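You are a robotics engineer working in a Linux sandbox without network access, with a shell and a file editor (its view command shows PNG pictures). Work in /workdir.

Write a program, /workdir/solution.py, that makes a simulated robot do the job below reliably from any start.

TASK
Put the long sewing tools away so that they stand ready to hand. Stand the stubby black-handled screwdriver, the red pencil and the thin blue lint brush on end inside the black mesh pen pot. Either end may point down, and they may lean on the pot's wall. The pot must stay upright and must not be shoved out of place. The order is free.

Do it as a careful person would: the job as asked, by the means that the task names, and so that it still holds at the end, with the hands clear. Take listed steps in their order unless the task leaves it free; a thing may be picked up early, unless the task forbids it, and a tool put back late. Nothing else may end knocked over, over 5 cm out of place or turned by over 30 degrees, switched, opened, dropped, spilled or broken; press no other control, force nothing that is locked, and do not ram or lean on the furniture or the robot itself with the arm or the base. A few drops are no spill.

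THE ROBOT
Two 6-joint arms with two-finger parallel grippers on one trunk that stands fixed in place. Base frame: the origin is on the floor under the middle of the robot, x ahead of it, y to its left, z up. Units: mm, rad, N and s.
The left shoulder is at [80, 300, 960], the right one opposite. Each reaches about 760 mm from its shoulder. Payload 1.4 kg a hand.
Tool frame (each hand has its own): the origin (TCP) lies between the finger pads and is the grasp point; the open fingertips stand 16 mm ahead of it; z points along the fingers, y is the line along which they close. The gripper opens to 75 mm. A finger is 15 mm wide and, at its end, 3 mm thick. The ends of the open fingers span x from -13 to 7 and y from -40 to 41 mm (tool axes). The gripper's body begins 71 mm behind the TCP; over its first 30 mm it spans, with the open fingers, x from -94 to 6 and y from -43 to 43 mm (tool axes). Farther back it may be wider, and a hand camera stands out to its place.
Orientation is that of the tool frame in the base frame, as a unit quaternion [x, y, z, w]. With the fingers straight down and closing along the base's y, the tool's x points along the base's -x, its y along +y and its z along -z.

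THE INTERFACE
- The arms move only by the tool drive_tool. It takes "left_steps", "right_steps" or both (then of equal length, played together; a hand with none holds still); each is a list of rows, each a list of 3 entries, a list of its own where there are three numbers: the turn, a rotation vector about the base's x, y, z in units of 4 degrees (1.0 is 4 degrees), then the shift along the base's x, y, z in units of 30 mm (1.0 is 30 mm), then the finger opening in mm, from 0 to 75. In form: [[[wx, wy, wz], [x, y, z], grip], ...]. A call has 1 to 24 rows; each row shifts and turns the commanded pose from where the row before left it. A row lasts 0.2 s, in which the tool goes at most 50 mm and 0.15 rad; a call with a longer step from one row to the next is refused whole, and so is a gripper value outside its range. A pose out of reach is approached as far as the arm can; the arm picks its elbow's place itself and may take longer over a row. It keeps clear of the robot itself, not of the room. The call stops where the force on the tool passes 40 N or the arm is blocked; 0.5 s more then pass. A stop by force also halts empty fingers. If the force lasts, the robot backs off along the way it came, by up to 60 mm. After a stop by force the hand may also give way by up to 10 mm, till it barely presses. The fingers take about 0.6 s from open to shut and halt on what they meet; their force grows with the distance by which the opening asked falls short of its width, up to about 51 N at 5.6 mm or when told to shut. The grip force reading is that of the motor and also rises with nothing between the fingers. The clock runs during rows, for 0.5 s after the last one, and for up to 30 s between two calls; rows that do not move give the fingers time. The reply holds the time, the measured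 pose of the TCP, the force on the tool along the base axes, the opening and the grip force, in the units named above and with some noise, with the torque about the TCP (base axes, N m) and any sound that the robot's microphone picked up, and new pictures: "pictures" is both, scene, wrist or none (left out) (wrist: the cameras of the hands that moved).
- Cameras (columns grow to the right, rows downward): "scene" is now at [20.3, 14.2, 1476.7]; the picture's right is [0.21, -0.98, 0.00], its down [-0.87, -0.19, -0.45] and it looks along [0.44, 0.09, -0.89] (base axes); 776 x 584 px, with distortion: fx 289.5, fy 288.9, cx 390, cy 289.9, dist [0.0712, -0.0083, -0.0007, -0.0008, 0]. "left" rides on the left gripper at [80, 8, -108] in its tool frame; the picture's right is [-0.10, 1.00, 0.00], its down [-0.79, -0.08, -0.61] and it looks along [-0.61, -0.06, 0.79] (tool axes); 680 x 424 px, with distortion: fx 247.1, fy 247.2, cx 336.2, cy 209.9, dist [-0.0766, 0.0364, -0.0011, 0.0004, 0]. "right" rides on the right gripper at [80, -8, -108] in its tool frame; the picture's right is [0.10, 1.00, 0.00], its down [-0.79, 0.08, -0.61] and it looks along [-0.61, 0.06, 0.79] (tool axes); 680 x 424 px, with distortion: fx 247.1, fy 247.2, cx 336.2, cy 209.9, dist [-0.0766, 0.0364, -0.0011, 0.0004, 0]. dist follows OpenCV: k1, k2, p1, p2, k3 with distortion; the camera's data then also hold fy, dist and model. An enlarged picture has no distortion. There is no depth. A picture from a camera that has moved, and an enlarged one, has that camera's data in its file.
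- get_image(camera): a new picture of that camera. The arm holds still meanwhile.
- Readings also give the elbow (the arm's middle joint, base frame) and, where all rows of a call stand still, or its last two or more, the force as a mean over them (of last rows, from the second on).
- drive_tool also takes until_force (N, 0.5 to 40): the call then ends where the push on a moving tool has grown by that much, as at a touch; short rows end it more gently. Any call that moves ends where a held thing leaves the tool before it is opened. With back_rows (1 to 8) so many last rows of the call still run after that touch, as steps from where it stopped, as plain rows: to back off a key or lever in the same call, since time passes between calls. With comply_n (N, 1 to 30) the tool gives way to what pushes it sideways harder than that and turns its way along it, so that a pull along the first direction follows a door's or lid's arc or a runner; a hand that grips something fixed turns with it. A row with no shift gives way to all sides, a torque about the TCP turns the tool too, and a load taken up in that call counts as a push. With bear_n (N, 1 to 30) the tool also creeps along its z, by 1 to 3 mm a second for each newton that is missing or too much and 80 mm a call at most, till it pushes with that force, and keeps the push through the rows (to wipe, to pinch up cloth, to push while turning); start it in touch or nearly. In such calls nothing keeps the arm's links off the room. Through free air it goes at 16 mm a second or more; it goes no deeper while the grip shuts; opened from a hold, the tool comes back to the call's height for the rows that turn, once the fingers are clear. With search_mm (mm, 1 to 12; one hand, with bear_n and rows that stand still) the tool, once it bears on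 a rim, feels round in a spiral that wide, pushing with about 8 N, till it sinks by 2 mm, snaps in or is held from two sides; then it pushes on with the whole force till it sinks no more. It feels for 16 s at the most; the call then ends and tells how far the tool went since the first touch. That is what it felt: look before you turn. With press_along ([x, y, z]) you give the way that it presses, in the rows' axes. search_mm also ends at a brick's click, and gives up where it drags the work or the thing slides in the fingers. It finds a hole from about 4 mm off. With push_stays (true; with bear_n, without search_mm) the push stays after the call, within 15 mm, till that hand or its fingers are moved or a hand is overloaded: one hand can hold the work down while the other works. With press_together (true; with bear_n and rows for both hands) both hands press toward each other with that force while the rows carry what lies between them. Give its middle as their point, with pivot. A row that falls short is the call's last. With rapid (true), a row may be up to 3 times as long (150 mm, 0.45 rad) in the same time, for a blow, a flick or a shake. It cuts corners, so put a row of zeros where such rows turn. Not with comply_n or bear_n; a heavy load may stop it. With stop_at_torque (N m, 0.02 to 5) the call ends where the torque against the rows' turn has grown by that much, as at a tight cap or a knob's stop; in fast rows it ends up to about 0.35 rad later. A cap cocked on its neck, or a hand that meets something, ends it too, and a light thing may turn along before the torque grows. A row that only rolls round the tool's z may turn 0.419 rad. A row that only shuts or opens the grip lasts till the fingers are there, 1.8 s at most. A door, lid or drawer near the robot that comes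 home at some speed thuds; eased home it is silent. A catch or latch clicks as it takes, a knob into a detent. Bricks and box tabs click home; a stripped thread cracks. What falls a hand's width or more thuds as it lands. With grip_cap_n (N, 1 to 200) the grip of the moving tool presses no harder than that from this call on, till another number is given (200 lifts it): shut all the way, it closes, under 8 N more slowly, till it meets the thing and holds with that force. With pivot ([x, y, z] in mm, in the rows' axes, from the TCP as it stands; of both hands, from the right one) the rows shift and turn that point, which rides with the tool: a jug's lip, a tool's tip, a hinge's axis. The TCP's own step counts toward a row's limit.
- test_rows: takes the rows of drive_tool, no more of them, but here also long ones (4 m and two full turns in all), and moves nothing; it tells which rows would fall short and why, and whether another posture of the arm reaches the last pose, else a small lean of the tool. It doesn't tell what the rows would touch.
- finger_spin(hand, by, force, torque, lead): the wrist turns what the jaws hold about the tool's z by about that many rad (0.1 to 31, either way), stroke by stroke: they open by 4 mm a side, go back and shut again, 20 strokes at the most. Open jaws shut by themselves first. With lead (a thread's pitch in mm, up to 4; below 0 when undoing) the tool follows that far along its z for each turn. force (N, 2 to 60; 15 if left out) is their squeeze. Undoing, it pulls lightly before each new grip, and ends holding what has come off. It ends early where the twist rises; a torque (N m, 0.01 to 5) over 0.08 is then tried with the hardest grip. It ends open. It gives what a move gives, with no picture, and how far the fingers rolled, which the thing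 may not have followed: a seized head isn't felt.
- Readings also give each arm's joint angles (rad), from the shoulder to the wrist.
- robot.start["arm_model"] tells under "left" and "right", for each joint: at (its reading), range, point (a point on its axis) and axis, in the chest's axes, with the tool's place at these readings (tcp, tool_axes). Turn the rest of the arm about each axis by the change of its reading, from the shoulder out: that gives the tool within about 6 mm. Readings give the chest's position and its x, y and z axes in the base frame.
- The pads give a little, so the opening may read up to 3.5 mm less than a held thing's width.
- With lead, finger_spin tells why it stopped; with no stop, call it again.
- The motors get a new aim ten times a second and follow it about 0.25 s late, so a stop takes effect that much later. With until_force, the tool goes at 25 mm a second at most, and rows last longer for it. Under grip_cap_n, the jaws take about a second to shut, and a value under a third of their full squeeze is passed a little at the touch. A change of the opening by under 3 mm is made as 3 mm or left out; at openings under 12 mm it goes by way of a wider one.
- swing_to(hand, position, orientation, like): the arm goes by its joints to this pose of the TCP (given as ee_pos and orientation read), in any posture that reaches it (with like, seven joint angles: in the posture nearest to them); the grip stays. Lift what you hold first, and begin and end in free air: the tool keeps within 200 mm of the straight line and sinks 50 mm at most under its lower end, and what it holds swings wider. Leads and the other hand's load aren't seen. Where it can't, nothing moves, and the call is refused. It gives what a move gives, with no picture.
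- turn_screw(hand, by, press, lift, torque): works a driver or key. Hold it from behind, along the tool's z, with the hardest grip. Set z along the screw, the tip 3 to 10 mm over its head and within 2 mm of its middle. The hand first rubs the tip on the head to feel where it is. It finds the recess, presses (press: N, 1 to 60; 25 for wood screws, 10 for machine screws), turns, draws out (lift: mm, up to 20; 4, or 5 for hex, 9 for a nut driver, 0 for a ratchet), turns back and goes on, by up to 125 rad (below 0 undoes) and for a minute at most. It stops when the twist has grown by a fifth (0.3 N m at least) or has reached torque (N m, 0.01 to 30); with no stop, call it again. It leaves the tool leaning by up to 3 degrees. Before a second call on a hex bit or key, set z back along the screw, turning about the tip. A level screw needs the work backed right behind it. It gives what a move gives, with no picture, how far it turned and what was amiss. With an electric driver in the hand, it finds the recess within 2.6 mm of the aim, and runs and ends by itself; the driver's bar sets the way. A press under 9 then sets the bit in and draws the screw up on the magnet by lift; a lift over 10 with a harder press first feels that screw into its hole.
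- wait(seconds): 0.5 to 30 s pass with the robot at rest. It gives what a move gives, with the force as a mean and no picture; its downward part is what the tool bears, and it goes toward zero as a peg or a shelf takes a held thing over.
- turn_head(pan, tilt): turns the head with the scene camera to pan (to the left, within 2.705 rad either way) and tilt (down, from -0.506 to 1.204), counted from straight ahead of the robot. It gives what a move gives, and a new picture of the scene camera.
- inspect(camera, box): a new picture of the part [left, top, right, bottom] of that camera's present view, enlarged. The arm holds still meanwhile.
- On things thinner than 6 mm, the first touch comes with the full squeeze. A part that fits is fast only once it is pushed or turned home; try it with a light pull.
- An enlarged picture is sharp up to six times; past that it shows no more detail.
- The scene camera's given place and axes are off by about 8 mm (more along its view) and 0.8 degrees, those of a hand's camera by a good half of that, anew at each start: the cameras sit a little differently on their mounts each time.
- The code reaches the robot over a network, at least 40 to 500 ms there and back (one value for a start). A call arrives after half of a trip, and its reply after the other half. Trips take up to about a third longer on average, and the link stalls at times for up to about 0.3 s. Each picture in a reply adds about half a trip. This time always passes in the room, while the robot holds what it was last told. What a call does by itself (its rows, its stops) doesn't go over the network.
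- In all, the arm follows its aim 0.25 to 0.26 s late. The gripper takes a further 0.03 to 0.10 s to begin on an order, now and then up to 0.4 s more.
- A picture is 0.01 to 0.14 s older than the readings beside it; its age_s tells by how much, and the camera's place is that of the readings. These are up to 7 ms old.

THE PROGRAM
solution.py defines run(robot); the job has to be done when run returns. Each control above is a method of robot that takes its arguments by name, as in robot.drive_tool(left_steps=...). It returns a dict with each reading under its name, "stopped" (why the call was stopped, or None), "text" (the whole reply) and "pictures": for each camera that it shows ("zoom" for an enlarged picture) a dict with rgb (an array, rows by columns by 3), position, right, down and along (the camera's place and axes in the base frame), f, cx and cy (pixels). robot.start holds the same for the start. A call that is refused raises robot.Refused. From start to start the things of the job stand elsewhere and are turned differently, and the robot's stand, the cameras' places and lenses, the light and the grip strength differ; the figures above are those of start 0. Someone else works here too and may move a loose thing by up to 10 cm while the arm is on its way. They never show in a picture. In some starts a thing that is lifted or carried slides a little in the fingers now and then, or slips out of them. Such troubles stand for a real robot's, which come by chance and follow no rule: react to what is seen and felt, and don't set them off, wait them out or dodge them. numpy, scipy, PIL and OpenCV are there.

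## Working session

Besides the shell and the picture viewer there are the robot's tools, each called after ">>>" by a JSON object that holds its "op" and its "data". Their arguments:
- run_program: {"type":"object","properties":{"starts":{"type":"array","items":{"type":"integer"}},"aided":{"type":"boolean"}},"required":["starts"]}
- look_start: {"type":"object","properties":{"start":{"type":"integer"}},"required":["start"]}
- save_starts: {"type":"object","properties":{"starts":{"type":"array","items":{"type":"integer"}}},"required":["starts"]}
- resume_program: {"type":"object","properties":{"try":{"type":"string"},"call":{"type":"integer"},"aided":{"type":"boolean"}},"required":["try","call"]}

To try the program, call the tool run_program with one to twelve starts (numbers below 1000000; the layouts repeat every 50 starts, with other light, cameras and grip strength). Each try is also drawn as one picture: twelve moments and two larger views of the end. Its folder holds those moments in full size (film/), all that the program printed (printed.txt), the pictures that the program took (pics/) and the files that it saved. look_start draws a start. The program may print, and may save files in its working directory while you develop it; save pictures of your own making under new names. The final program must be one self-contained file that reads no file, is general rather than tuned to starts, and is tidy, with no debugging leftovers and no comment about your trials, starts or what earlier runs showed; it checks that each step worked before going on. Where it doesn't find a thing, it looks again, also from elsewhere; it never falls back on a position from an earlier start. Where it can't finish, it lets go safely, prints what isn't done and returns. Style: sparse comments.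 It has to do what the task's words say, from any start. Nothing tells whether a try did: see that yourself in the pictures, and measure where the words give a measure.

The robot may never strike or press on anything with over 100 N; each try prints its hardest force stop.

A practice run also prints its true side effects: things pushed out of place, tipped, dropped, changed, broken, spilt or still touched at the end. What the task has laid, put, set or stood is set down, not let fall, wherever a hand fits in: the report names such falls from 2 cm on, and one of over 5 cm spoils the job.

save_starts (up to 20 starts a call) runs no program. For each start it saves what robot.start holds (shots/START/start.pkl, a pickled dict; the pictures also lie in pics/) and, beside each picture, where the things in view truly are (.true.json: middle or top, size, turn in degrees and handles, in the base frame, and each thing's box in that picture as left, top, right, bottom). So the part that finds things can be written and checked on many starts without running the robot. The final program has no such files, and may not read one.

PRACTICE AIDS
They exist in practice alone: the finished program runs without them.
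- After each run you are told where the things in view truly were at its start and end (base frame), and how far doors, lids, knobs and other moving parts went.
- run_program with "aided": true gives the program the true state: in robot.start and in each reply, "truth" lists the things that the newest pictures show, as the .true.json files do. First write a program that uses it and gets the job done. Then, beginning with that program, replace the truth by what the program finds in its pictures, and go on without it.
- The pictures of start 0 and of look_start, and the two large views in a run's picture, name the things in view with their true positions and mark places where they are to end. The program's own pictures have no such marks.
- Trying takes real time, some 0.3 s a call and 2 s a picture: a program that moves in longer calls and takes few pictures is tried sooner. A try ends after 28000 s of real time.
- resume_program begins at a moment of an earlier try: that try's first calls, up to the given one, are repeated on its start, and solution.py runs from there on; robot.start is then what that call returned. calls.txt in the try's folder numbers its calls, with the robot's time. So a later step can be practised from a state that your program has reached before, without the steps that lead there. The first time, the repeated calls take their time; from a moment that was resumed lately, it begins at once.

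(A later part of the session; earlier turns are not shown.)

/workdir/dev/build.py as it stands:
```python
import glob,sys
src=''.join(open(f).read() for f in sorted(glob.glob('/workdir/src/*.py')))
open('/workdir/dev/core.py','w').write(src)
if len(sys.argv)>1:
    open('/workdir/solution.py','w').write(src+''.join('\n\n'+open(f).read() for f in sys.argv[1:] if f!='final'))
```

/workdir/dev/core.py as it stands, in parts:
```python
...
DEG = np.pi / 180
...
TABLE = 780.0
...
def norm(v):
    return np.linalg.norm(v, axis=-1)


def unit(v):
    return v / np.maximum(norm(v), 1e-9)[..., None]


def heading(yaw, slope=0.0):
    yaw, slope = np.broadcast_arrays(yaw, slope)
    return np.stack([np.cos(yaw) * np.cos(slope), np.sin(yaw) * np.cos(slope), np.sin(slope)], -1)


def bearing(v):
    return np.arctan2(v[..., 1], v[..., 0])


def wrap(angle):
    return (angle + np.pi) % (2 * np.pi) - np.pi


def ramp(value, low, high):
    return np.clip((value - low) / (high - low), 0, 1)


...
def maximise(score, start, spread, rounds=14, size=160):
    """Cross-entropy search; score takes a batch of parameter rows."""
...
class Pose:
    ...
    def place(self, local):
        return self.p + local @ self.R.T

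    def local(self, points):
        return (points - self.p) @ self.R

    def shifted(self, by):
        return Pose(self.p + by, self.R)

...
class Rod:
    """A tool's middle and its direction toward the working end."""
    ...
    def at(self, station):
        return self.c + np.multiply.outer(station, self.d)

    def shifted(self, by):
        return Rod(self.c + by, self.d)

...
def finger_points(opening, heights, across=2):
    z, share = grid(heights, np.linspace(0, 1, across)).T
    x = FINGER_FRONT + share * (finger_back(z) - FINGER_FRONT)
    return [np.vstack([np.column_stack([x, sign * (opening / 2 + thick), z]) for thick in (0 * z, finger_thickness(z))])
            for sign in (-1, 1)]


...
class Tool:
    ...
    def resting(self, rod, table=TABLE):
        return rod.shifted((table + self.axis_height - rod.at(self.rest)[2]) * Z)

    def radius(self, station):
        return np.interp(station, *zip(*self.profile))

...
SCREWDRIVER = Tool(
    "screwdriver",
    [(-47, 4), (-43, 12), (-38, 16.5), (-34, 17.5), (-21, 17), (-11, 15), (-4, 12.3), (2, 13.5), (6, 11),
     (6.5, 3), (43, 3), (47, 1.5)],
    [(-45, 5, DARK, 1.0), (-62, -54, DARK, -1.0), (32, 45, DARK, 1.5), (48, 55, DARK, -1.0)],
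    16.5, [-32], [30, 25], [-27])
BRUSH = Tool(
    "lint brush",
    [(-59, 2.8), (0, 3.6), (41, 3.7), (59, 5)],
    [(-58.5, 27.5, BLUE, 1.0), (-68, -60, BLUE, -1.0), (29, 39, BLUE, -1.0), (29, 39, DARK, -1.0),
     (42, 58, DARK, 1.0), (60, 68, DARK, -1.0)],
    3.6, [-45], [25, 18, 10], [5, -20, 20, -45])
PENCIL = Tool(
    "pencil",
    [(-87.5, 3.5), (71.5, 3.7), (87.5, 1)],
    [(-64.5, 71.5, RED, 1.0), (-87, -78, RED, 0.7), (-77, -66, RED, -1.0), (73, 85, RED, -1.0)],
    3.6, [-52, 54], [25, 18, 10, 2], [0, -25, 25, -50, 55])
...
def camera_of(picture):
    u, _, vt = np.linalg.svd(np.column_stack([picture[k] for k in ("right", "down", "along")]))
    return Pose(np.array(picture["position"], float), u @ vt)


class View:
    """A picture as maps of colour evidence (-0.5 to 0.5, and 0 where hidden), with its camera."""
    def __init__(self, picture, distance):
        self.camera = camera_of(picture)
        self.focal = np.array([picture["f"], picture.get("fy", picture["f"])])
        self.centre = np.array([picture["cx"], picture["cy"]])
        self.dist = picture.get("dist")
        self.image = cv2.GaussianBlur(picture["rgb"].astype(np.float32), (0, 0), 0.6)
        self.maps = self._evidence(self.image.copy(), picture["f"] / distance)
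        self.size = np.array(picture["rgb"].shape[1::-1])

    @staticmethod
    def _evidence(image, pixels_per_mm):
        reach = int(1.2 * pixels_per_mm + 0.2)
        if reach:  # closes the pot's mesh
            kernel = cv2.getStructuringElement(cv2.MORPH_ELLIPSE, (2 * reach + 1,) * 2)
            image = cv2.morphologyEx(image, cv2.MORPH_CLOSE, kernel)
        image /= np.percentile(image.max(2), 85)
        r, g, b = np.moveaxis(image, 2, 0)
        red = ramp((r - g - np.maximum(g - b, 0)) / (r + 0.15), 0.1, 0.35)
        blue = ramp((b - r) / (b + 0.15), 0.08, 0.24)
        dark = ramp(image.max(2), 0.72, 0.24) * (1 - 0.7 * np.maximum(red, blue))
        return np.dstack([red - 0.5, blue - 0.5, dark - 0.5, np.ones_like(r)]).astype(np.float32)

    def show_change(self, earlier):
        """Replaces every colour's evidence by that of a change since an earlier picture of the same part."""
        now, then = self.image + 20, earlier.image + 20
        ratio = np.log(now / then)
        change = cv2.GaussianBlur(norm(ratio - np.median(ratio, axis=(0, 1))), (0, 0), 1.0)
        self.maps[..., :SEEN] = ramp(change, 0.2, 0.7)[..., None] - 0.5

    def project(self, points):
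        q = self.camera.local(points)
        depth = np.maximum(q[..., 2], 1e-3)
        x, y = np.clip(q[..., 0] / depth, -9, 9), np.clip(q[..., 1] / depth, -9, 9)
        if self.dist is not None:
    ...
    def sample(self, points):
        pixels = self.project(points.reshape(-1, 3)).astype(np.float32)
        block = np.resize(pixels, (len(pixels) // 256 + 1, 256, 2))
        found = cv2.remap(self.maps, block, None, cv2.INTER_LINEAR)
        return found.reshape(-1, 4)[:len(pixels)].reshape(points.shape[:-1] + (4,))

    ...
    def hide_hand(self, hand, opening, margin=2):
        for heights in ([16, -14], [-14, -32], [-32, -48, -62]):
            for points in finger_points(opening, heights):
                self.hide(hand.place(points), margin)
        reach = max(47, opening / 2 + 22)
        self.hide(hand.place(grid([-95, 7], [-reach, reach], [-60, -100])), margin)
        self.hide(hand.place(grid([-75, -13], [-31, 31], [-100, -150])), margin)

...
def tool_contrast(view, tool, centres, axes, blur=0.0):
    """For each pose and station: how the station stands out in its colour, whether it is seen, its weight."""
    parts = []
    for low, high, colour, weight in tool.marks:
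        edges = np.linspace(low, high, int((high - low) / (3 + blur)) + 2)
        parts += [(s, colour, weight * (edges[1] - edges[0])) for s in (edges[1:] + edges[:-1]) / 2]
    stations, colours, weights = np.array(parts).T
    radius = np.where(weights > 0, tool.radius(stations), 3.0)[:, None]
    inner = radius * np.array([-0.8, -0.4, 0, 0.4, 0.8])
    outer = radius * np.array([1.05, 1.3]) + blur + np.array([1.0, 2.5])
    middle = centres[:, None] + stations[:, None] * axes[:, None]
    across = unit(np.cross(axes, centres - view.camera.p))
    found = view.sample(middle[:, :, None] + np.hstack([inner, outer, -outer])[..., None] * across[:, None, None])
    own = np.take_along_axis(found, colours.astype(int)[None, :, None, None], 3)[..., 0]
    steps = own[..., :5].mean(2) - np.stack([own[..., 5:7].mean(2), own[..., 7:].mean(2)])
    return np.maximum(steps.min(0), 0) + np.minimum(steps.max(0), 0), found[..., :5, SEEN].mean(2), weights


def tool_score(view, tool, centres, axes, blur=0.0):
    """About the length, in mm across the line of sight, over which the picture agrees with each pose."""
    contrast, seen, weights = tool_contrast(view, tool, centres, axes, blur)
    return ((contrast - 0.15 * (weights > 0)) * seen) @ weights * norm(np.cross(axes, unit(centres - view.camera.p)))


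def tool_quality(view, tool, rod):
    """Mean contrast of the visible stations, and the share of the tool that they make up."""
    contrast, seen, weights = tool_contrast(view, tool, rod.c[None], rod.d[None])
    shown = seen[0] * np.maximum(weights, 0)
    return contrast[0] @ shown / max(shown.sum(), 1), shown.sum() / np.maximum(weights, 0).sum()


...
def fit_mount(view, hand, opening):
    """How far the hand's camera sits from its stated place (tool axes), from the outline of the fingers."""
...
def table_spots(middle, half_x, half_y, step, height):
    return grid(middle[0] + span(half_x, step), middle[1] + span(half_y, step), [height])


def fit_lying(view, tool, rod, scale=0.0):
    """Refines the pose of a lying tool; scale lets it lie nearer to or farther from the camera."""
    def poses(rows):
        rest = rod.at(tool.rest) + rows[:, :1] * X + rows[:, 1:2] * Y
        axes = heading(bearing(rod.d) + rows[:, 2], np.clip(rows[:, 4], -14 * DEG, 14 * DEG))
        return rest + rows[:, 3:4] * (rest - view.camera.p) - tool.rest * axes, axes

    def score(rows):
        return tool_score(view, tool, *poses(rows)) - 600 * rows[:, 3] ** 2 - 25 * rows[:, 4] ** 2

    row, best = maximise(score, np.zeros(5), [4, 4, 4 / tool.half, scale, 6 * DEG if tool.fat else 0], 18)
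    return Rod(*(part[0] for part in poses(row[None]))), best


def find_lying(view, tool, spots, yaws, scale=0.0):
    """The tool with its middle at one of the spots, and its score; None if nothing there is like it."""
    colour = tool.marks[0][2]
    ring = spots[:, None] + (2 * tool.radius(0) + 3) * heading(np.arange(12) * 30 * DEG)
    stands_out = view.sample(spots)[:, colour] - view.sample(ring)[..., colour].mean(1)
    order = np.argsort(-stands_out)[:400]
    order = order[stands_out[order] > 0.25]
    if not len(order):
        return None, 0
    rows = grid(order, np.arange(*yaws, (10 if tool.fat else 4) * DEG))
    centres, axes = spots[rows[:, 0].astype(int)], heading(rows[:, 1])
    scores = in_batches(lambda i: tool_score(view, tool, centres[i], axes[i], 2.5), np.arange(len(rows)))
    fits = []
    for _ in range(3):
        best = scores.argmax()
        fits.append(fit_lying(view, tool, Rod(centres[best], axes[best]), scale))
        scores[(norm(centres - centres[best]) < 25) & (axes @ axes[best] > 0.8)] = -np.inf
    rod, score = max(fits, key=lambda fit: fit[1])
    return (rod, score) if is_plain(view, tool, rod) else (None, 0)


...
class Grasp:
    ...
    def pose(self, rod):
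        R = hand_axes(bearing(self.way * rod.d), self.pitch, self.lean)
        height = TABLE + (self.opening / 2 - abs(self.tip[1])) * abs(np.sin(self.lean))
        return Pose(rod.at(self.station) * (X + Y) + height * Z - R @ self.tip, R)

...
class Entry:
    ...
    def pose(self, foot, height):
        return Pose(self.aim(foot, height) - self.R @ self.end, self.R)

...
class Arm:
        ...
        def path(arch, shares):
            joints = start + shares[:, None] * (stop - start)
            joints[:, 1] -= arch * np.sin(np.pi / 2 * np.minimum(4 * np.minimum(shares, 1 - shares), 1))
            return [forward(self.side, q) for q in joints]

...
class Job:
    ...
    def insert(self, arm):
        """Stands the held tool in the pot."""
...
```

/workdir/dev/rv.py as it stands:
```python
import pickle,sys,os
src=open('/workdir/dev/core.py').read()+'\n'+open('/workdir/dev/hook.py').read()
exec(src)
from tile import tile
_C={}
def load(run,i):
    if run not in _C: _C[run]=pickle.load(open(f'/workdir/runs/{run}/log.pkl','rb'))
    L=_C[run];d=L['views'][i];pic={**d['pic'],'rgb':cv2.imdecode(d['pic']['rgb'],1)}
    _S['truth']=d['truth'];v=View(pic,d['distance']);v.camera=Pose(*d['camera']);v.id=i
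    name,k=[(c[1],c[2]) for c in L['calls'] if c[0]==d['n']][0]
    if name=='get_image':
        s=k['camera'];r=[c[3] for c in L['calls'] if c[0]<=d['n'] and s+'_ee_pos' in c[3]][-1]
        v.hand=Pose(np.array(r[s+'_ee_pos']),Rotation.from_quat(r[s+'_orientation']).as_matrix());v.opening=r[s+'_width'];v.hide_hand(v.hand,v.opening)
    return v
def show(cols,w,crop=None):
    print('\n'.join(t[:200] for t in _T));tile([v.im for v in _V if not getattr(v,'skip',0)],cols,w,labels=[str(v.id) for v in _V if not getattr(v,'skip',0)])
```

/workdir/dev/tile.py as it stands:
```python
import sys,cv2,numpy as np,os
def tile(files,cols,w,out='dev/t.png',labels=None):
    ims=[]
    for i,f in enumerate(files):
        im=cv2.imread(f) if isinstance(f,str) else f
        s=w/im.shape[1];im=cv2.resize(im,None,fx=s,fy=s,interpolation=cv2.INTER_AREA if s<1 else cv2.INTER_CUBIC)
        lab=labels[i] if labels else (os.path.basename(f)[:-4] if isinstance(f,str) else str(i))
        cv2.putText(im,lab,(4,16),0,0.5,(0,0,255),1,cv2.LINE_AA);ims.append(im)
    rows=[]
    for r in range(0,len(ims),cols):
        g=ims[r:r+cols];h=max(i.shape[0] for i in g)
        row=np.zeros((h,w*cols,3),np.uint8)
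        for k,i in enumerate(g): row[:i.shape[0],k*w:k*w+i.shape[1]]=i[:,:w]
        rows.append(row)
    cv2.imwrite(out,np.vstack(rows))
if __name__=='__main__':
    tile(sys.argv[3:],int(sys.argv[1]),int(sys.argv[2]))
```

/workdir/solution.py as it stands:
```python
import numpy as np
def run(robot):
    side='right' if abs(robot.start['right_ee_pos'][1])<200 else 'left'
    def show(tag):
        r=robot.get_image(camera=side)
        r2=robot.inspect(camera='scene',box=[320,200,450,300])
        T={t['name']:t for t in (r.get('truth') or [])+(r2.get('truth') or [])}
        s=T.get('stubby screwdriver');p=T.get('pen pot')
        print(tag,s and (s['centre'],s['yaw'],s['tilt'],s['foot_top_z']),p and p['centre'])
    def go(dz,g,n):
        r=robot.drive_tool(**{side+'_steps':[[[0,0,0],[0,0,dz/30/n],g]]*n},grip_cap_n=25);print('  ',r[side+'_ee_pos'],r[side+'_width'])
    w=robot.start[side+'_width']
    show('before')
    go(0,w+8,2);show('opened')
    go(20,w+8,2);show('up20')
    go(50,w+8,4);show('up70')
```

```bash
cd /workdir && R=runs/010_start2; ls runs/010_start8/pics | grep -v json | grep -v zoom | tr '\n' ' '; echo; ls runs/010_start26/pics | grep -v json | grep -v zoom | tr '\n' ' '; python3 dev/tile.py 3 600 $R/v26.jpg $R/v61.jpg $R/v65.jpg $R/v40.jpg $R/v45.jpg $R/v46.jpg
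```

```text
000_left.png 000_right.png 000_scene.png 004_scene.png 010_right.png 023_right.png 031_right.png 048_right.png 075_right.png 083_right.png 091_right.png 099_right.png 112_right.png 122_right.png 129_right.png 142_right.png 151_right.png 164_right.png 174_right.png 181_right.png 192_right.png 202_right.png 209_right.png 221_right.png 230_right.png 237_left.png 251_left.png 
000_left.png 000_right.png 000_scene.png 004_scene.png 010_right.png 024_right.png 044_right.png 068_right.png 082_right.png 091_right.png 106_right.png 132_right.png 145_right.png 155_right.png 168_right.png 178_right.png 194_right.png 203_right.png 215_right.png 224_right.png 239_right.png 248_right.png 261_right.png 270_right.png 283_right.png 302_right.png 311_right.png 324_right.png 333_right.png 345_right.png 354_right.png 366_right.png 375_right.png 387_right.png 396_right.png 408_right.png 418_left.png 436_left.png 460_left.png 471_left.png 477_left.png 514_scene.png 519_left.png 
```

View /workdir/dev/t.png

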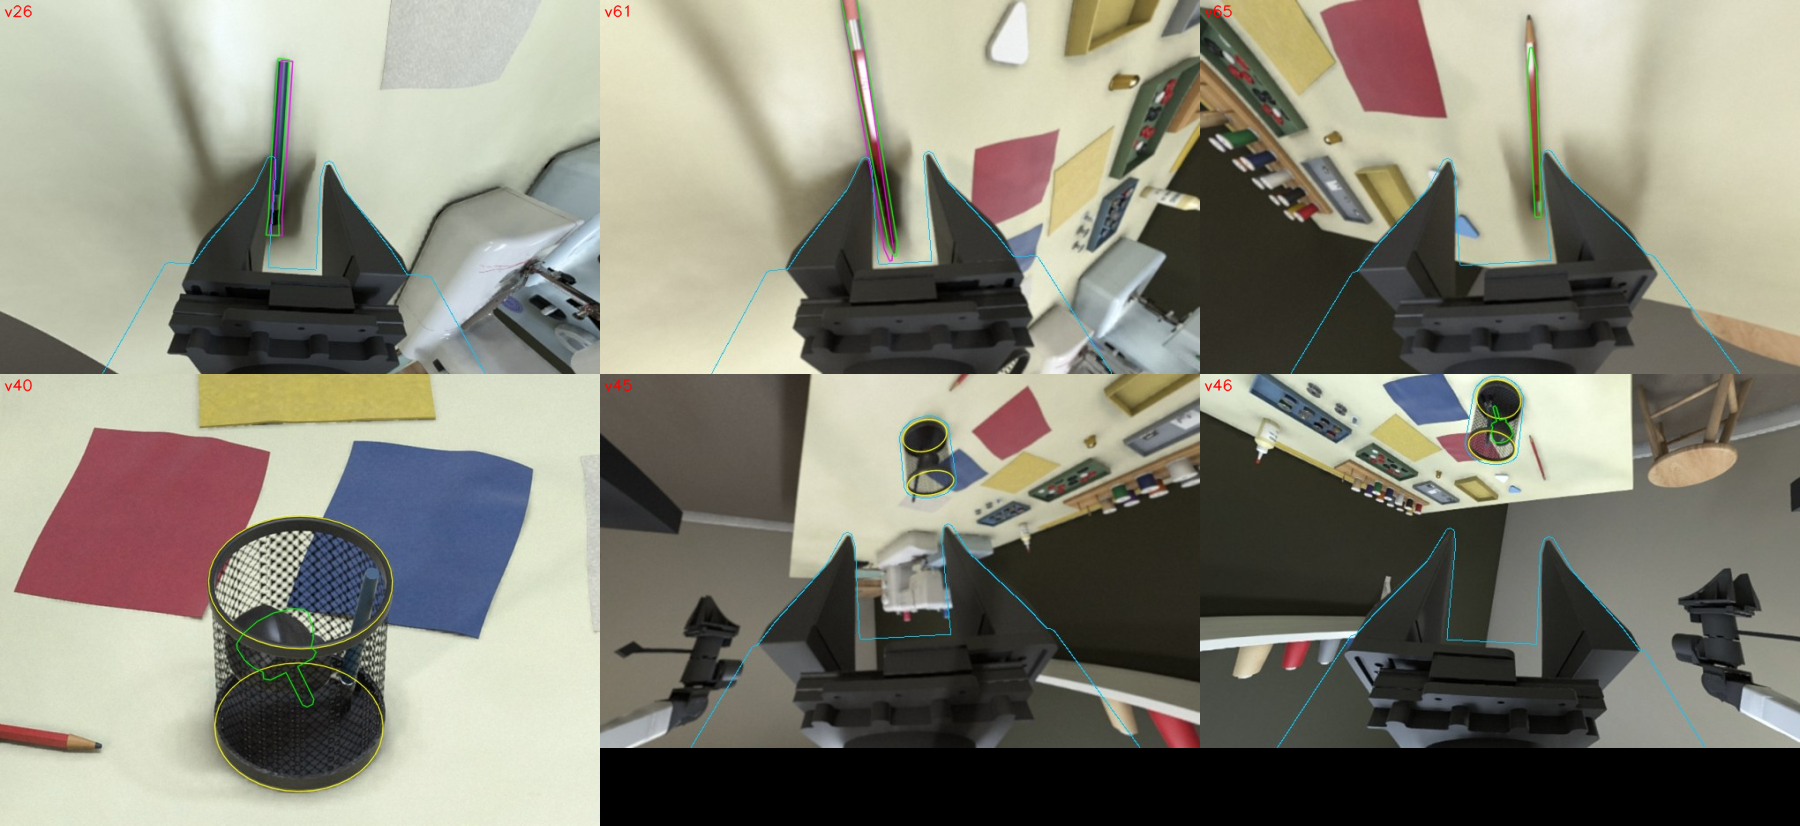

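```bash
cd /workdir && R=runs/010_start8/pics; S=runs/010_start26/pics; python3 dev/tile.py 4 480 $R/075_right.png $R/099_right.png $R/112_right.png $R/122_right.png $R/237_left.png $R/251_left.png $S/132_right.png $S/145_right.png; ls runs/010_start8/pics | sed -n 1,12p; cat runs/010_start8/pics/075_right.json | head -c 600
```

```text
000_left.json
000_left.png
000_right.json
000_right.png
000_scene.json
000_scene.png
004_scene.json
004_scene.png
005_zoom.json
005_zoom.png
006_zoom.json
006_zoom.png
{"position": [456.5, -323.3, 925.3], "right": [-0.1871, 0.9814, -0.0431], "down": [0.4602, 0.1263, 0.8788], "along": [0.8679, 0.1446, -0.4753], "f": 247.1, "cx": 336.2, "cy": 209.9, "fy": 247.2, "dist": [-0.0766, 0.0364, -0.0011, 0.0004, 0], "model": "radial", "age_s": 0.101}
```

View /workdir/dev/t.png

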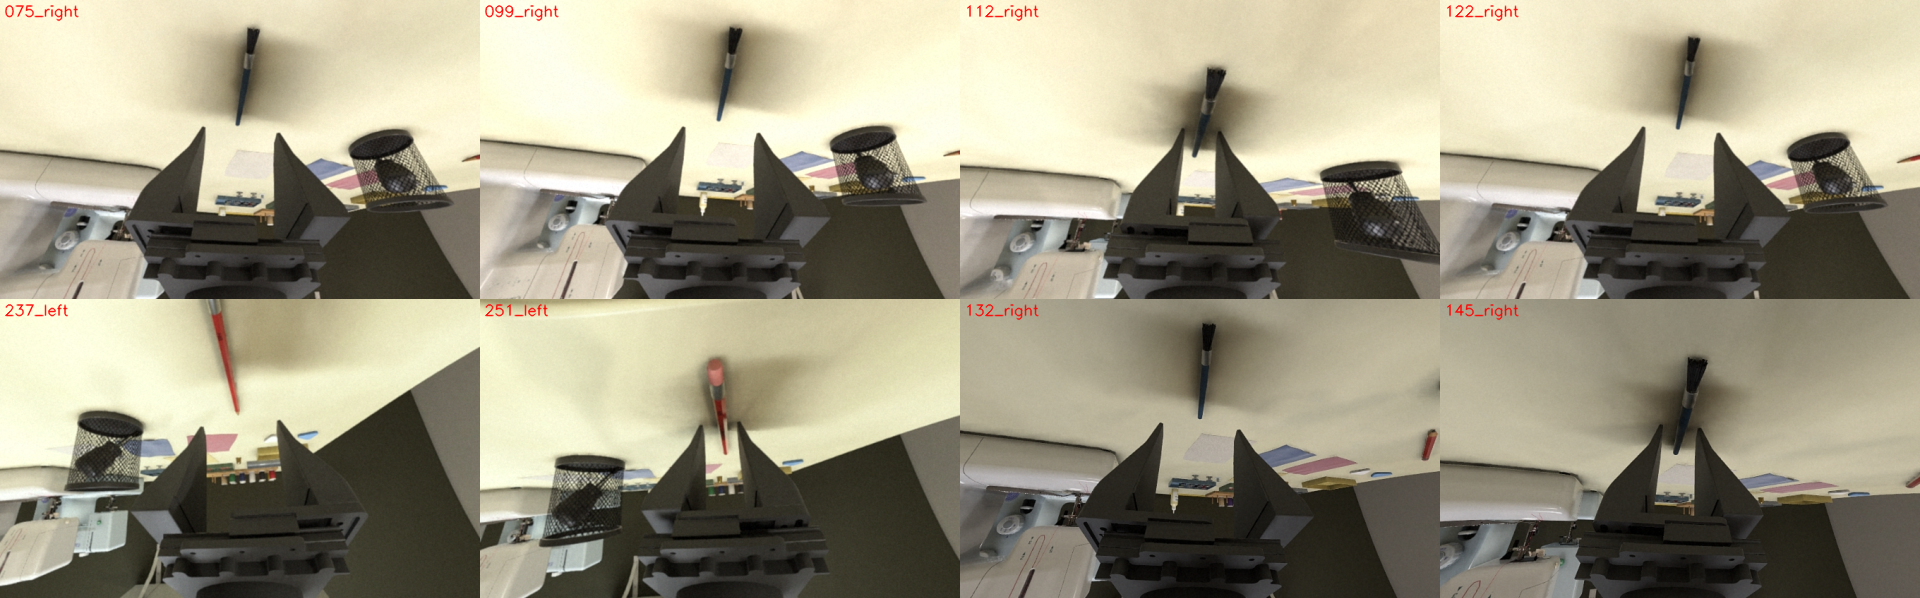

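```bash
cd /workdir && cat > dev/t16.py <<'E'
import sys;sys.path.insert(0,'dev')
from rv import *
import rv
ims=[]
for run,i,box in (('010_start2',61,(240,0,340,200)),('010_start2',65,(320,0,420,200)),('010_start0',43,(310,60,410,260))):
    v=load(run,i);x0,y0,x1,y1=box
    ims.append(cv2.resize(v.pic['rgb'][y0:y1,x0:x1,::-1],None,fx=3,fy=3,interpolation=cv2.INTER_NEAREST))
    ims.append(cv2.resize(((v.maps[y0:y1,x0:x1][...,[1,2,0]]+.5)*255).astype(np.uint8),None,fx=3,fy=3,interpolation=cv2.INTER_NEAREST))
    if i==61: print(v.pic['rgb'][80,275:302].tolist())
cv2.imwrite('dev/t.png',np.hstack(ims))
E
python3 dev/t16.py
```

```text
[[222, 219, 197], [220, 216, 193], [216, 213, 191], [216, 213, 190], [214, 211, 188], [212, 209, 188], [209, 205, 185], [203, 201, 180], [196, 193, 175], [191, 189, 171], [182, 180, 162], [168, 163, 147], [151, 140, 125], [141, 114, 101], [137, 90, 79], [135, 73, 66], [139, 72, 67], [152, 97, 94], [196, 160, 158], [242, 223, 221], [255, 253, 251], [255, 255, 255], [255, 255, 255], [255, 255, 255], [255, 255, 254], [255, 253, 251], [241, 228, 225]]
```

View /workdir/dev/t.png

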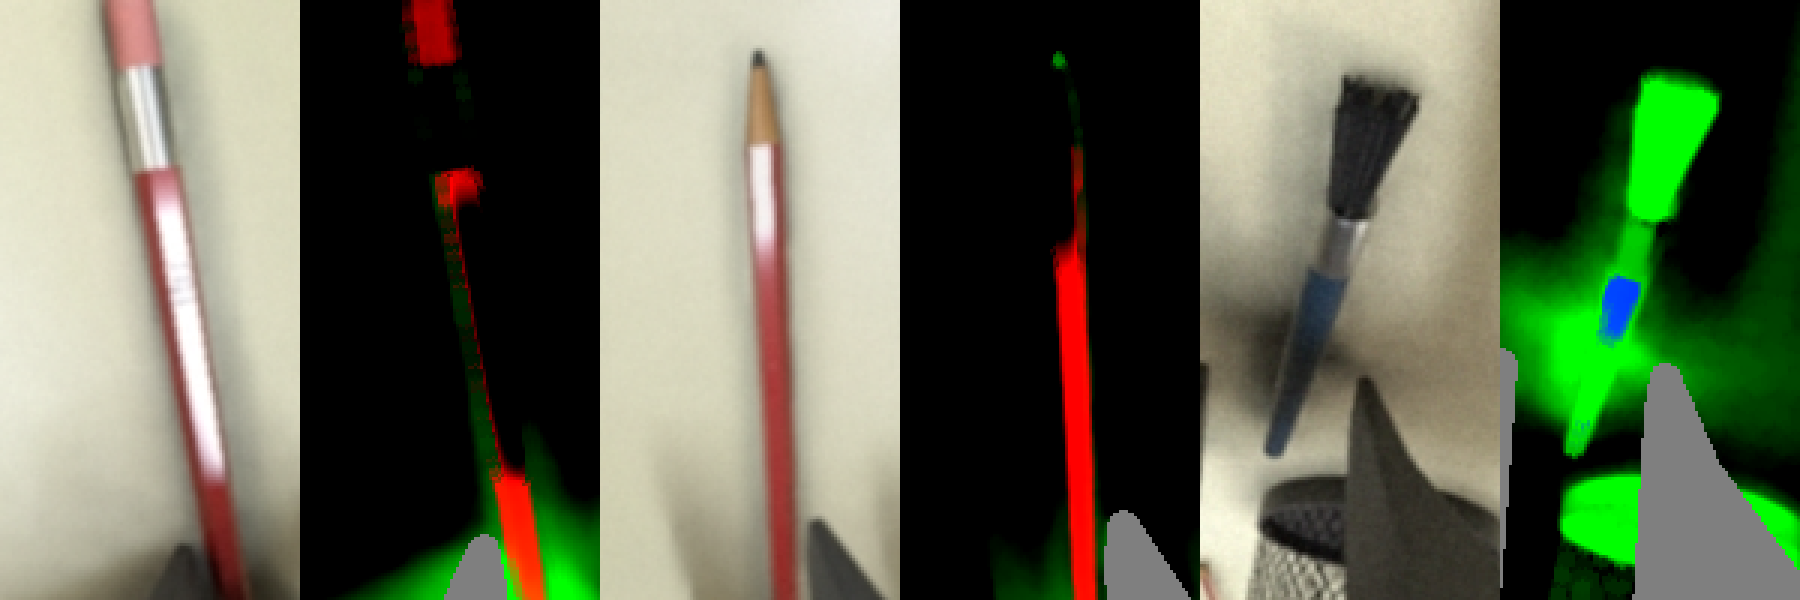

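```bash
cd /workdir && cp -r src src_v2; cat dev/common.py | head -40; for f in 8 10 11 13 14; do echo "== t$f"; head -c 1500 dev/t$f.py; done; ls shots/0 shots/0/pics; ls pics | head
```

```text
import pickle
np.set_printoptions(precision=2,suppress=True)
D=np.radians
LOG=[]
def pose(r,s): return np.array(r[s+'_ee_pos']),Rot.from_quat(r[s+'_orientation']).as_matrix()
def hd(a): return np.array([np.cos(D(a)),np.sin(D(a)),0])
class B:
    def __init__(s,robot):
        s.robot=robot;s.last=robot.start;s.cmd={h:pose(robot.start,h) for h in('left','right')};LOG.append(('start',robot.start))
    def rec(s,tag,r):
        if 'left_ee_pos' in r: s.last=r
        else: r={**{k:v for k,v in s.last.items() if k not in('pictures','truth')},**r}
        LOG.append((tag,r));return r
    def go(s,h,p,R,g=75,pics=None,tag='',**k2):
        p=np.array(p,float);p0,R0_=s.cmd[h];q0=ik(h,p0,R0_);q1=ik(h,p,R)
        n=int(np.ceil(max(np.abs(q1-q0).max()/0.08,np.linalg.norm(p-p0)/30,1)))
        rows=[];pp,RR=p0,R0_
        for k in range(1,n+1):
            a,B=fk(h,q0+(q1-q0)*k/n)
            rows.append([list(Rot.from_matrix(B@RR.T).as_rotvec()/D(4)),list((a-pp)/30),g]);pp,RR=a,B
        while rows:
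            kw={h+'_steps':rows[:24]};rows=rows[24:]
            if pics and not rows: kw['pictures']=pics
            r=s.robot.drive_tool(**kw,**k2)
        s.cmd[h]=(p,R);s.rec(tag,r);a,B=pose(r,h)
        print(tag,h,'at',a,'err',a-p,np.degrees(Rot.from_matrix(B@R.T).as_rotvec()),r[h+'_ft_force'],r[h+'_width'],r['stopped'],r['t'])
        return r
    def zoom(s,c,name,P,half,tag):
        v=np.array(P)-c['position'];z=v@c['along']
        u=c['cx']+c['f']*(v@c['right'])/z;w=c['cy']+c['f']*(v@c['down'])/z;h=half*c['f']/z
        H,W=c['rgb'].shape[:2]
        return s.rec(tag,s.robot.inspect(camera=name,box=[int(max(0,u-h)),int(max(0,w-h*H/W)),int(min(W,u+h)),int(min(H,w+h*H/W))]))
== t8
from core import *
import json,time,sys
N={'stubby screwdriver':SCREWDRIVER,'lint brush':BRUSH,'pencil':PENCIL}
class V: camera=Pose(np.array([33,0,1488.]),np.eye(3))
class A(Arm):
    def __init__(s,side): s.side=side;s.tool=None;s.opening=30;s.command=s.parking();s.log=[]
    def follow(s,poses):
        for p in poses:
            s.log.append((joint_room(s.side,p),p.place(s.held.at(s.tool.rest))[0] if s.tool else 999,s.sc.gap(placed(s.balls(),p),s.tool),p.p[2]))
        s.command=poses[-1]
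for i in map(int,sys.argv[1:]) if len(sys.argv)>1 else range(30):
    T={t['name']:t for t in json.load(open(f'shots/{i}/pics/000_scene.true.json'))['things']}
    foot=np.array(T['pen pot']['centre'][:2]+[TABLE]);edge=T['marking chalk']['centre'][0]-373
    sc=Scene([V],foot,{},{N[n]:Rod(np.array(T[n]['centre'][:2]+[TABLE+N[n].axis_height]),heading(T[n]['yaw']*DEG)) for n in N})
    m=np.zeros((1000,1200),np.uint8);m[int(edge):int(edge)+315,:1000]=1;cv2.circle(m,(int(foot[1]+600),int(foot[0])),45,0,-1)
    sc.is_bare=lambda p:m[p[...,0].astype(int),p[...,1].astype(int)+600]>0
    job=Job.__new__(Job);job.scene=sc;o=[];t0=time.time()
    for tool in TOOLS:
        sides=job.reaching_sides(tool);rod=sc.lying[tool];g=plan_pot_grasp(tool,sc,sides,[]);txt=''
        if not g:
            g,lie=plan_shift(tool,sc,sides,[])
            if g is None: o.append('NONE');continue
            txt=f'S{g.side[0]} s{g.station} p{g.pitch/DEG:.0f} l{g.lean/DEG:.0f} r{g.room(rod):.2f} g{g.gap(rod,sc):.0f== t10
from rv import *
R='006_start13'
for i,ts in((12,[SCREWDRIVER]),(20,[SCREWDRIVER,BRUSH]),(28,TOOLS),(8,TOOLS),(6,TOOLS)):
    v=load(R,i);f,_=find_pot(v,table_spots([505,-72],12,12,4,TABLE));hide_rim(v,f)
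    for t in ts: find_standing(v,t,1,f)
for i,t,c in((1,SCREWDRIVER,[530,0]),(2,SCREWDRIVER,[530,0]),(2,BRUSH,[530,0]),(1,PENCIL,[530,0]),(3,SCREWDRIVER,[403,-227]),(13,BRUSH,[509,-311]),(21,PENCIL,[534,197])):
    v=load(R,i);v.skip=1
    if i<3: hide_pot(v,np.array([507.7,-72.6,780]))
    find_lying(v,t,table_spots(c,*((230,450,3) if i<3 else (50,50,2)),TABLE+t.axis_height),0.04*(i>2))
show(3,520)
== t11
import pickle,glob,numpy as np
rows=[]
for f in sorted(glob.glob('/workdir/runs/00[67]*/log.pkl')):
    L=pickle.load(open(f,'rb'))['calls'];last={}
    for n,name,k,r in L:
        for s in('left','right'):
            if s+'_steps' in k and s in last and not r['stopped']:
                st=k[s+'_steps'];d=np.sum([x[1] for x in st],0)*30;w=np.sum([x[0] for x in st],0)*4
                m=np.array(r[s+'_ee_pos'])-last[s][0]
                if len(st)==1 and np.linalg.norm(w)<.01 and d[2]<-2.5 and last[s][1] is not None and last[s][1]<-2.5:
                    rows.append((r[s+'_joint angles'][3],m[2]-d[2],np.linalg.norm((m-d)[:2]),np.linalg.norm(r[s+'_ft_force']),d[2]))
            if s+'_ee_pos' in r and (s+'_steps' in k or s not in last):
                last[s]=(np.array(r[s+'_ee_pos']),np.sum([x[1] for x in k[s+'_steps']],0)[2]*30 if s+'_steps' in k else None)
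R=np.array(rows);print(len(R))
for a,b in zip([.4,.55,.62,.7,.8,.9,1,1.2,1.5,1.8],[.55,.62,.7,.8,.9,1,1.2,1.5,1.8,3]):
    m=R[(R[:,0]>=a)&(R[:,0]<b)]
    if len(m): print(a,b,len(m),'dz pct',np.percentile(m[:,1],[5,25,50,75,95]).round(1),'xy',np.percentile(m[:,2],[50,90]).round(1),'F',np.percentile(m[:,3],[50,90]).round(1))
== t13
from core import *
import json
N={'stubby screwdriver':SCREWDRIVER,'lint brush':BRUSH,'pencil':PENCIL}
for i in range(30):
    T={t['name']:t for t in json.load(open(f'shots/{i}/pics/000_scene.true.json'))['things']}
    foot=np.array(T['pen pot']['centre'][:2]+[TABLE])
    sc=Scene(foot,{N[n]:Rod(np.array(T[n]['centre'][:2]+[TABLE+N[n].axis_height]),heading(T[n]['yaw']*DEG)) for n in N},{},None)
    for tool in TOOLS:
        rod=sc.lying[tool];out=[]
        for need in (0.0,0.06,0.12):
            best=None
            for lean in range(0,45,4):
                gs=[Grasp(s,tool,st,w,p*DEG,l*DEG) for s in SIDES for st in tool.handles for w in (1,-1) for p in range(-36,31,6) for l in {lean,-lean}]
                gs=[g for g in gs if g.room(rod,35)>need and g.gap(rod,sc)>15]
                if gs: best=min(gs,key=lambda g:abs(g.pitch));break
            out.append(best and (best.side[0],best.station,round(best.pitch/DEG),round(best.lean/DEG)))
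            if need==0 and best and abs(best.lean)<6*DEG: break
        if len(out)>1: print(i,tool.name,rod.c[:2],round(bearing(rod.d)/DEG),out,'edge',T['marking chalk']['centre'][0]-373,flush=True)
== t14
from core import *
def clear(pitch,depth,lean,off,opening,st=-32,up=0):
    p=pitch*DEG;axis=np.array([np.cos(p),0,np.sin(p)]);pad=np.array([FINGER_HEEL,0,FINGER_END])+depth*np.array([np.sin(p),0,-np.cos(p)])
    held=Rod(pad-st*axis,axis);end=held.at(47);R=pointing(0,np.pi/2-p-lean*DEG)
    spot=np.array([off,0,POT_FLOOR+2+up])-R@(held.at(-33)-end)*(X+Y);pose=Pose(spot-R@end,R)
    P=pose.place(np.vstack(finger_points(opening,np.arange(16,-62,-1.),12)))
    r=norm(P[:,:2]);dr=np.maximum(np.maximum(37-r,r-40.5),-np.minimum(r-37,40.5-r));dz=P[:,2]-POT_RIM
    d=np.where((dr>0)&(dz>0),np.hypot(dr,dz),np.maximum(dr,dz));near=P[:,0]<0
    inside=np.where((r>37)&(dz<0),dz,d)
    return inside[near].min(),np.where(dz<0,37-r,99)[~near].min(),spot[0]
for pitch,depth in((25,8),(25,13.5),(20,13.5),(32,13.5),(25,16.5)):
  for st in (-32,-36):
    print('pitch',pitch,'depth',depth,'st',st)
    for lean in (4,8,12,16):
        print('  lean',lean,*['off %d: %5.1f %5.1f | %5.1f %5.1f tip %3.0f;'%(off,*clear(pitch,depth,lean,off,35,st)[:2],*clear(pitch,depth,lean,off,43,st)) for off in (8,11,14)])
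shots/0:
pics
start.pkl

shots/0/pics:
000_left.json
000_left.png
000_left.true.json
000_right.json
000_right.png
000_right.true.json
000_scene.json
000_scene.png
000_scene.true.json
```

```bash
cd /workdir && python3 - <<'E'
import re
s=open('src/b_see.py').read()
old=s[s.index("    @staticmethod\n    def _evidence"):s.index("    def show_change")]
new='''    @staticmethod
    def _evidence(image, pixels_per_mm):
        def filtered(operation, reach):
            size = 2 * int(reach * pixels_per_mm + 0.2) + 1
            return cv2.morphologyEx(image, operation, cv2.getStructuringElement(cv2.MORPH_ELLIPSE, (size, size)))

        no_mesh, no_glare = filtered(cv2.MORPH_CLOSE, 1.2), filtered(cv2.MORPH_OPEN, 3.0)
        level = no_mesh.sum(2)
        low, high = np.percentile(level, [78, 92])
        table = np.median(no_mesh[(level >= low) & (level <= high)], 0) + 1
        r, g, b = np.moveaxis(np.stack([no_mesh, no_glare]) / table, 3, 0)
        red = ramp((r - g - np.maximum(g - b, 0)) / (r + 0.15), 0.1, 0.35).max(0)
        blue = ramp((b - r) / (b + 0.15), 0.13, 0.28).max(0)
        dark = ramp(no_mesh.max(2) / table.max(), 0.72, 0.24) * (1 - 0.7 * np.maximum(red, blue))
        return np.dstack([red - 0.5, blue - 0.5, dark - 0.5, np.ones_like(dark)]).astype(np.float32)

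'''
s=s.replace(old,new).replace("self._evidence(self.image.copy(),","self._evidence(self.image,")
old=s[s.index("    middle = centres[:, None] + stations"):s.index("    found = view.sample(middle[:, :, None] + np.hstack")]
new='''    sight = centres - view.camera.p
    across = unit(np.cross(axes, sight))
    past_near_end = (np.abs(stations) > tool.half) & (stations * (axes * sight).sum(1, keepdims=True) < 0)
    skin = np.where(past_near_end, -0.7, 0.7) * tool.radius(stations)
    middle = centres[:, None] + stations[:, None] * axes[:, None] + skin[..., None] * np.cross(axes, across)[:, None]
'''
s=s.replace(old,new)
old=s[s.index("def tool_score"):s.index("def tool_quality")]
new='''def tool_agreement(view, tool, centres, axes, blur=0.0):
    """About the length, in mm, over which the picture agrees with each pose."""
    contrast, seen, weights = tool_contrast(view, tool, centres, axes, blur)
    return ((contrast - 0.15 * (weights > 0)) * seen) @ weights


def broadside(view, centres, axes):
    return norm(np.cross(axes, unit(centres - view.camera.p)))


def tool_score(view, tool, centres, axes, blur=0.0):
    return tool_agreement(view, tool, centres, axes, blur) * broadside(view, centres, axes)


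'''
s=s.replace(old,new)
old=s[s.index("def fit_lying"):s.index("def find_lying")]
new='''def fit_lying(view, tool, rod, scale=0.0):
    """Refines the pose of a lying tool; scale lets it lie nearer to or farther from the camera."""
    along, shown = heading(bearing(rod.d)), broadside(view, rod.c, rod.d)
    spread = np.array([4 / max(shown, 0.4) ** 1.5, 4, 4 / tool.half, scale, 3 * DEG])

    def poses(rows):
        rest = rod.at(tool.rest) + rows[:, :1] * along + rows[:, 1:2] * np.cross(Z, along)
        axes = heading(bearing(rod.d) + rows[:, 2], np.clip(rows[:, 4], -14 * DEG, 14 * DEG))
        return rest + rows[:, 3:4] * (rest - view.camera.p) - tool.rest * axes, axes

    def score(rows):
        return (shown * tool_agreement(view, tool, *poses(rows)) - 0.1 * (rows[:, 0] / spread[0]) ** 2
                - 600 * rows[:, 3] ** 2 - (40 if tool.fat else 150) * rows[:, 4] ** 2)

    row, best = maximise(score, np.zeros(5), spread, 18)
    return Rod(*(part[0] for part in poses(row[None]))), best


'''
s=s.replace(old,new)
open('src/b_see.py','w').write(s)
E
python3 dev/build.py
cat > dev/bench.py <<'E'
import pickle,sys,glob,json,os
exec(open(sys.argv[1]).read())
sys.path.insert(0,'dev');from tile import tile
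np.set_printoptions(precision=0,suppress=True)
N={'stubby screwdriver':SCREWDRIVER,'lint brush':BRUSH,'pencil':PENCIL}
def draw(v,tool,rod,im,col=(0,255,0)):
    s,r=np.array(tool.profile).T;a=unit(np.cross(rod.d,rod.c-v.camera.p))
    P=np.vstack([rod.at(s)+r[:,None]*a,(rod.at(s)-r[:,None]*a)[::-1],rod.at(s[:1])+r[0]*a])
    cv2.polylines(im,[np.round(np.clip(v.project(P),-3000,3000)*8).astype(np.int32)],False,col,1,cv2.LINE_AA,3)
def views(run):
    L=pickle.load(open(f'runs/{run}/log.pkl','rb'));calls={c[0]:c for c in L['calls']}
    for i,d in enumerate(L['views']):
        c=calls[d['n']]
        if c[1]!='get_image' or d['distance'] not in(150,200): continue
        s=c[2]['camera'];r=[c[3] for c in L['calls'] if c[0]<=d['n'] and s+'_ee_pos' in c[3]][-1]
        pic={**d['pic'],'rgb':cv2.imdecode(d['pic']['rgb'],1)};v=View(pic,d['distance']);v.camera=Pose(*d['camera'])
        hand=Pose(np.array(r[s+'_ee_pos']),Rotation.from_quat(r[s+'_orientation']).as_matrix());v.hide_hand(hand,r[s+'_width'])
        yield i,v,pic,hand,r[s+'_width'],d['distance']==200,d['truth']
def raw(run,ns,truth):
    for n,hover in ns:
        f=glob.glob(f'runs/{run}/pics/{n:03d}_*.json')[0];side=f[:-5].split('_')[-1];pic=json.load(open(f));pic['rgb']=cv2.imread(f[:-4]+'png')[...,::-1].copy()
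        st=pickle.load(open(f"shots/{run.split('start')[1]}/start.pkl",'rb'));c0=camera_of(st['pictures'][side]);h0=Pose(np.array(st[side+'_ee_pos']),Rotation.from_quat(st[side+'_orientation']).as_matrix())
        lens=Pose(h0.local(c0.p),h0.R.T@c0.R);v=View(pic,200 if hover else 150);R=v.camera.R@lens.R.T;hand=Pose(v.camera.p-R@lens.p,R);w=60 if hover else 28
        if hover: mount,_=fit_mount(v,hand,w)
        v.camera=v.camera.shifted(R@mount);v.hide_hand(hand,w)
        yield n,v,pic,hand,w,hover,truth
def T0(i): return {t['name']:t for t in json.load(open(f'shots/{i}/pics/000_scene.true.json'))['things']}
ims=[];labels=[]
for run in sys.argv[2:]:
    it=raw(run,[(75,1),(99,1),(112,0),(122,1),(237,1),(251,0)],T0(8)) if run=='010_start8' else raw(run,[(132,1),(145,0)],T0(26)) if run=='010_start26' else views(run)
    last=None
    for i,v,pic,hand,w,hover,truth in it:
        t=min((t for n,t in truth.items() if n in N),key=lambda t:norm(np.array(t['centre'])-hand.p));tool=N[t['name']];c=np.array(t['centre'])
        if hover:
            rod,s=find_lying(v,tool,table_spots(c,46,46,2,TABLE+tool.axis_height),t['yaw']*DEG+np.array([-20,21])*DEG,0.04);last=rod and rod.c-c
        else:
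            lv=hand.place(np.vstack(finger_points(w,[16])))[:,2].min()
            rod,s=fit_lying(v,tool,tool.resting(Rod(c+(0 if last is None else last),heading(t['yaw']*DEG)),lv))
        a=heading(t['yaw']*DEG);im=pic['rgb'][...,::-1].copy()
        if rod is not None:
            e=rod.c-c;q=tool_quality(v,tool,rod);draw(v,tool,rod,im)
            print(run[-8:],i,'H' if hover else 'T',tool.name[:5],f'p{np.degrees(np.arcsin(hand.R[2,0])):.0f} al {e@a:.0f} ac {e@np.cross(Z,a):.0f} z {e[2]:.0f} yaw {wrap(bearing(rod.d)-bearing(a))/DEG:.0f} sl {np.arcsin(rod.d[2])/DEG:.0f} q {q[0]:.2f} {q[1]:.2f}')
        else: print(run[-8:],i,tool.name,'NONE')
        ims.append(im[:300,190:490]);labels.append(f'{run[-2:]} {i}')
tile(ims,8,240,labels=labels)
E
cat src_v2/*.py > dev/core_v2.py
(python3 dev/bench.py dev/core_v2.py 010_start8 010_start26 010_start0 > /tmp/a.txt &  python3 dev/bench.py dev/core.py 010_start8 010_start26 010_start0 > /tmp/b.txt; wait); paste /tmp/a.txt <(cut -d' ' -f6- /tmp/b.txt) | column -t | cut -c1-170
```

```text
bash: column: command not found
```

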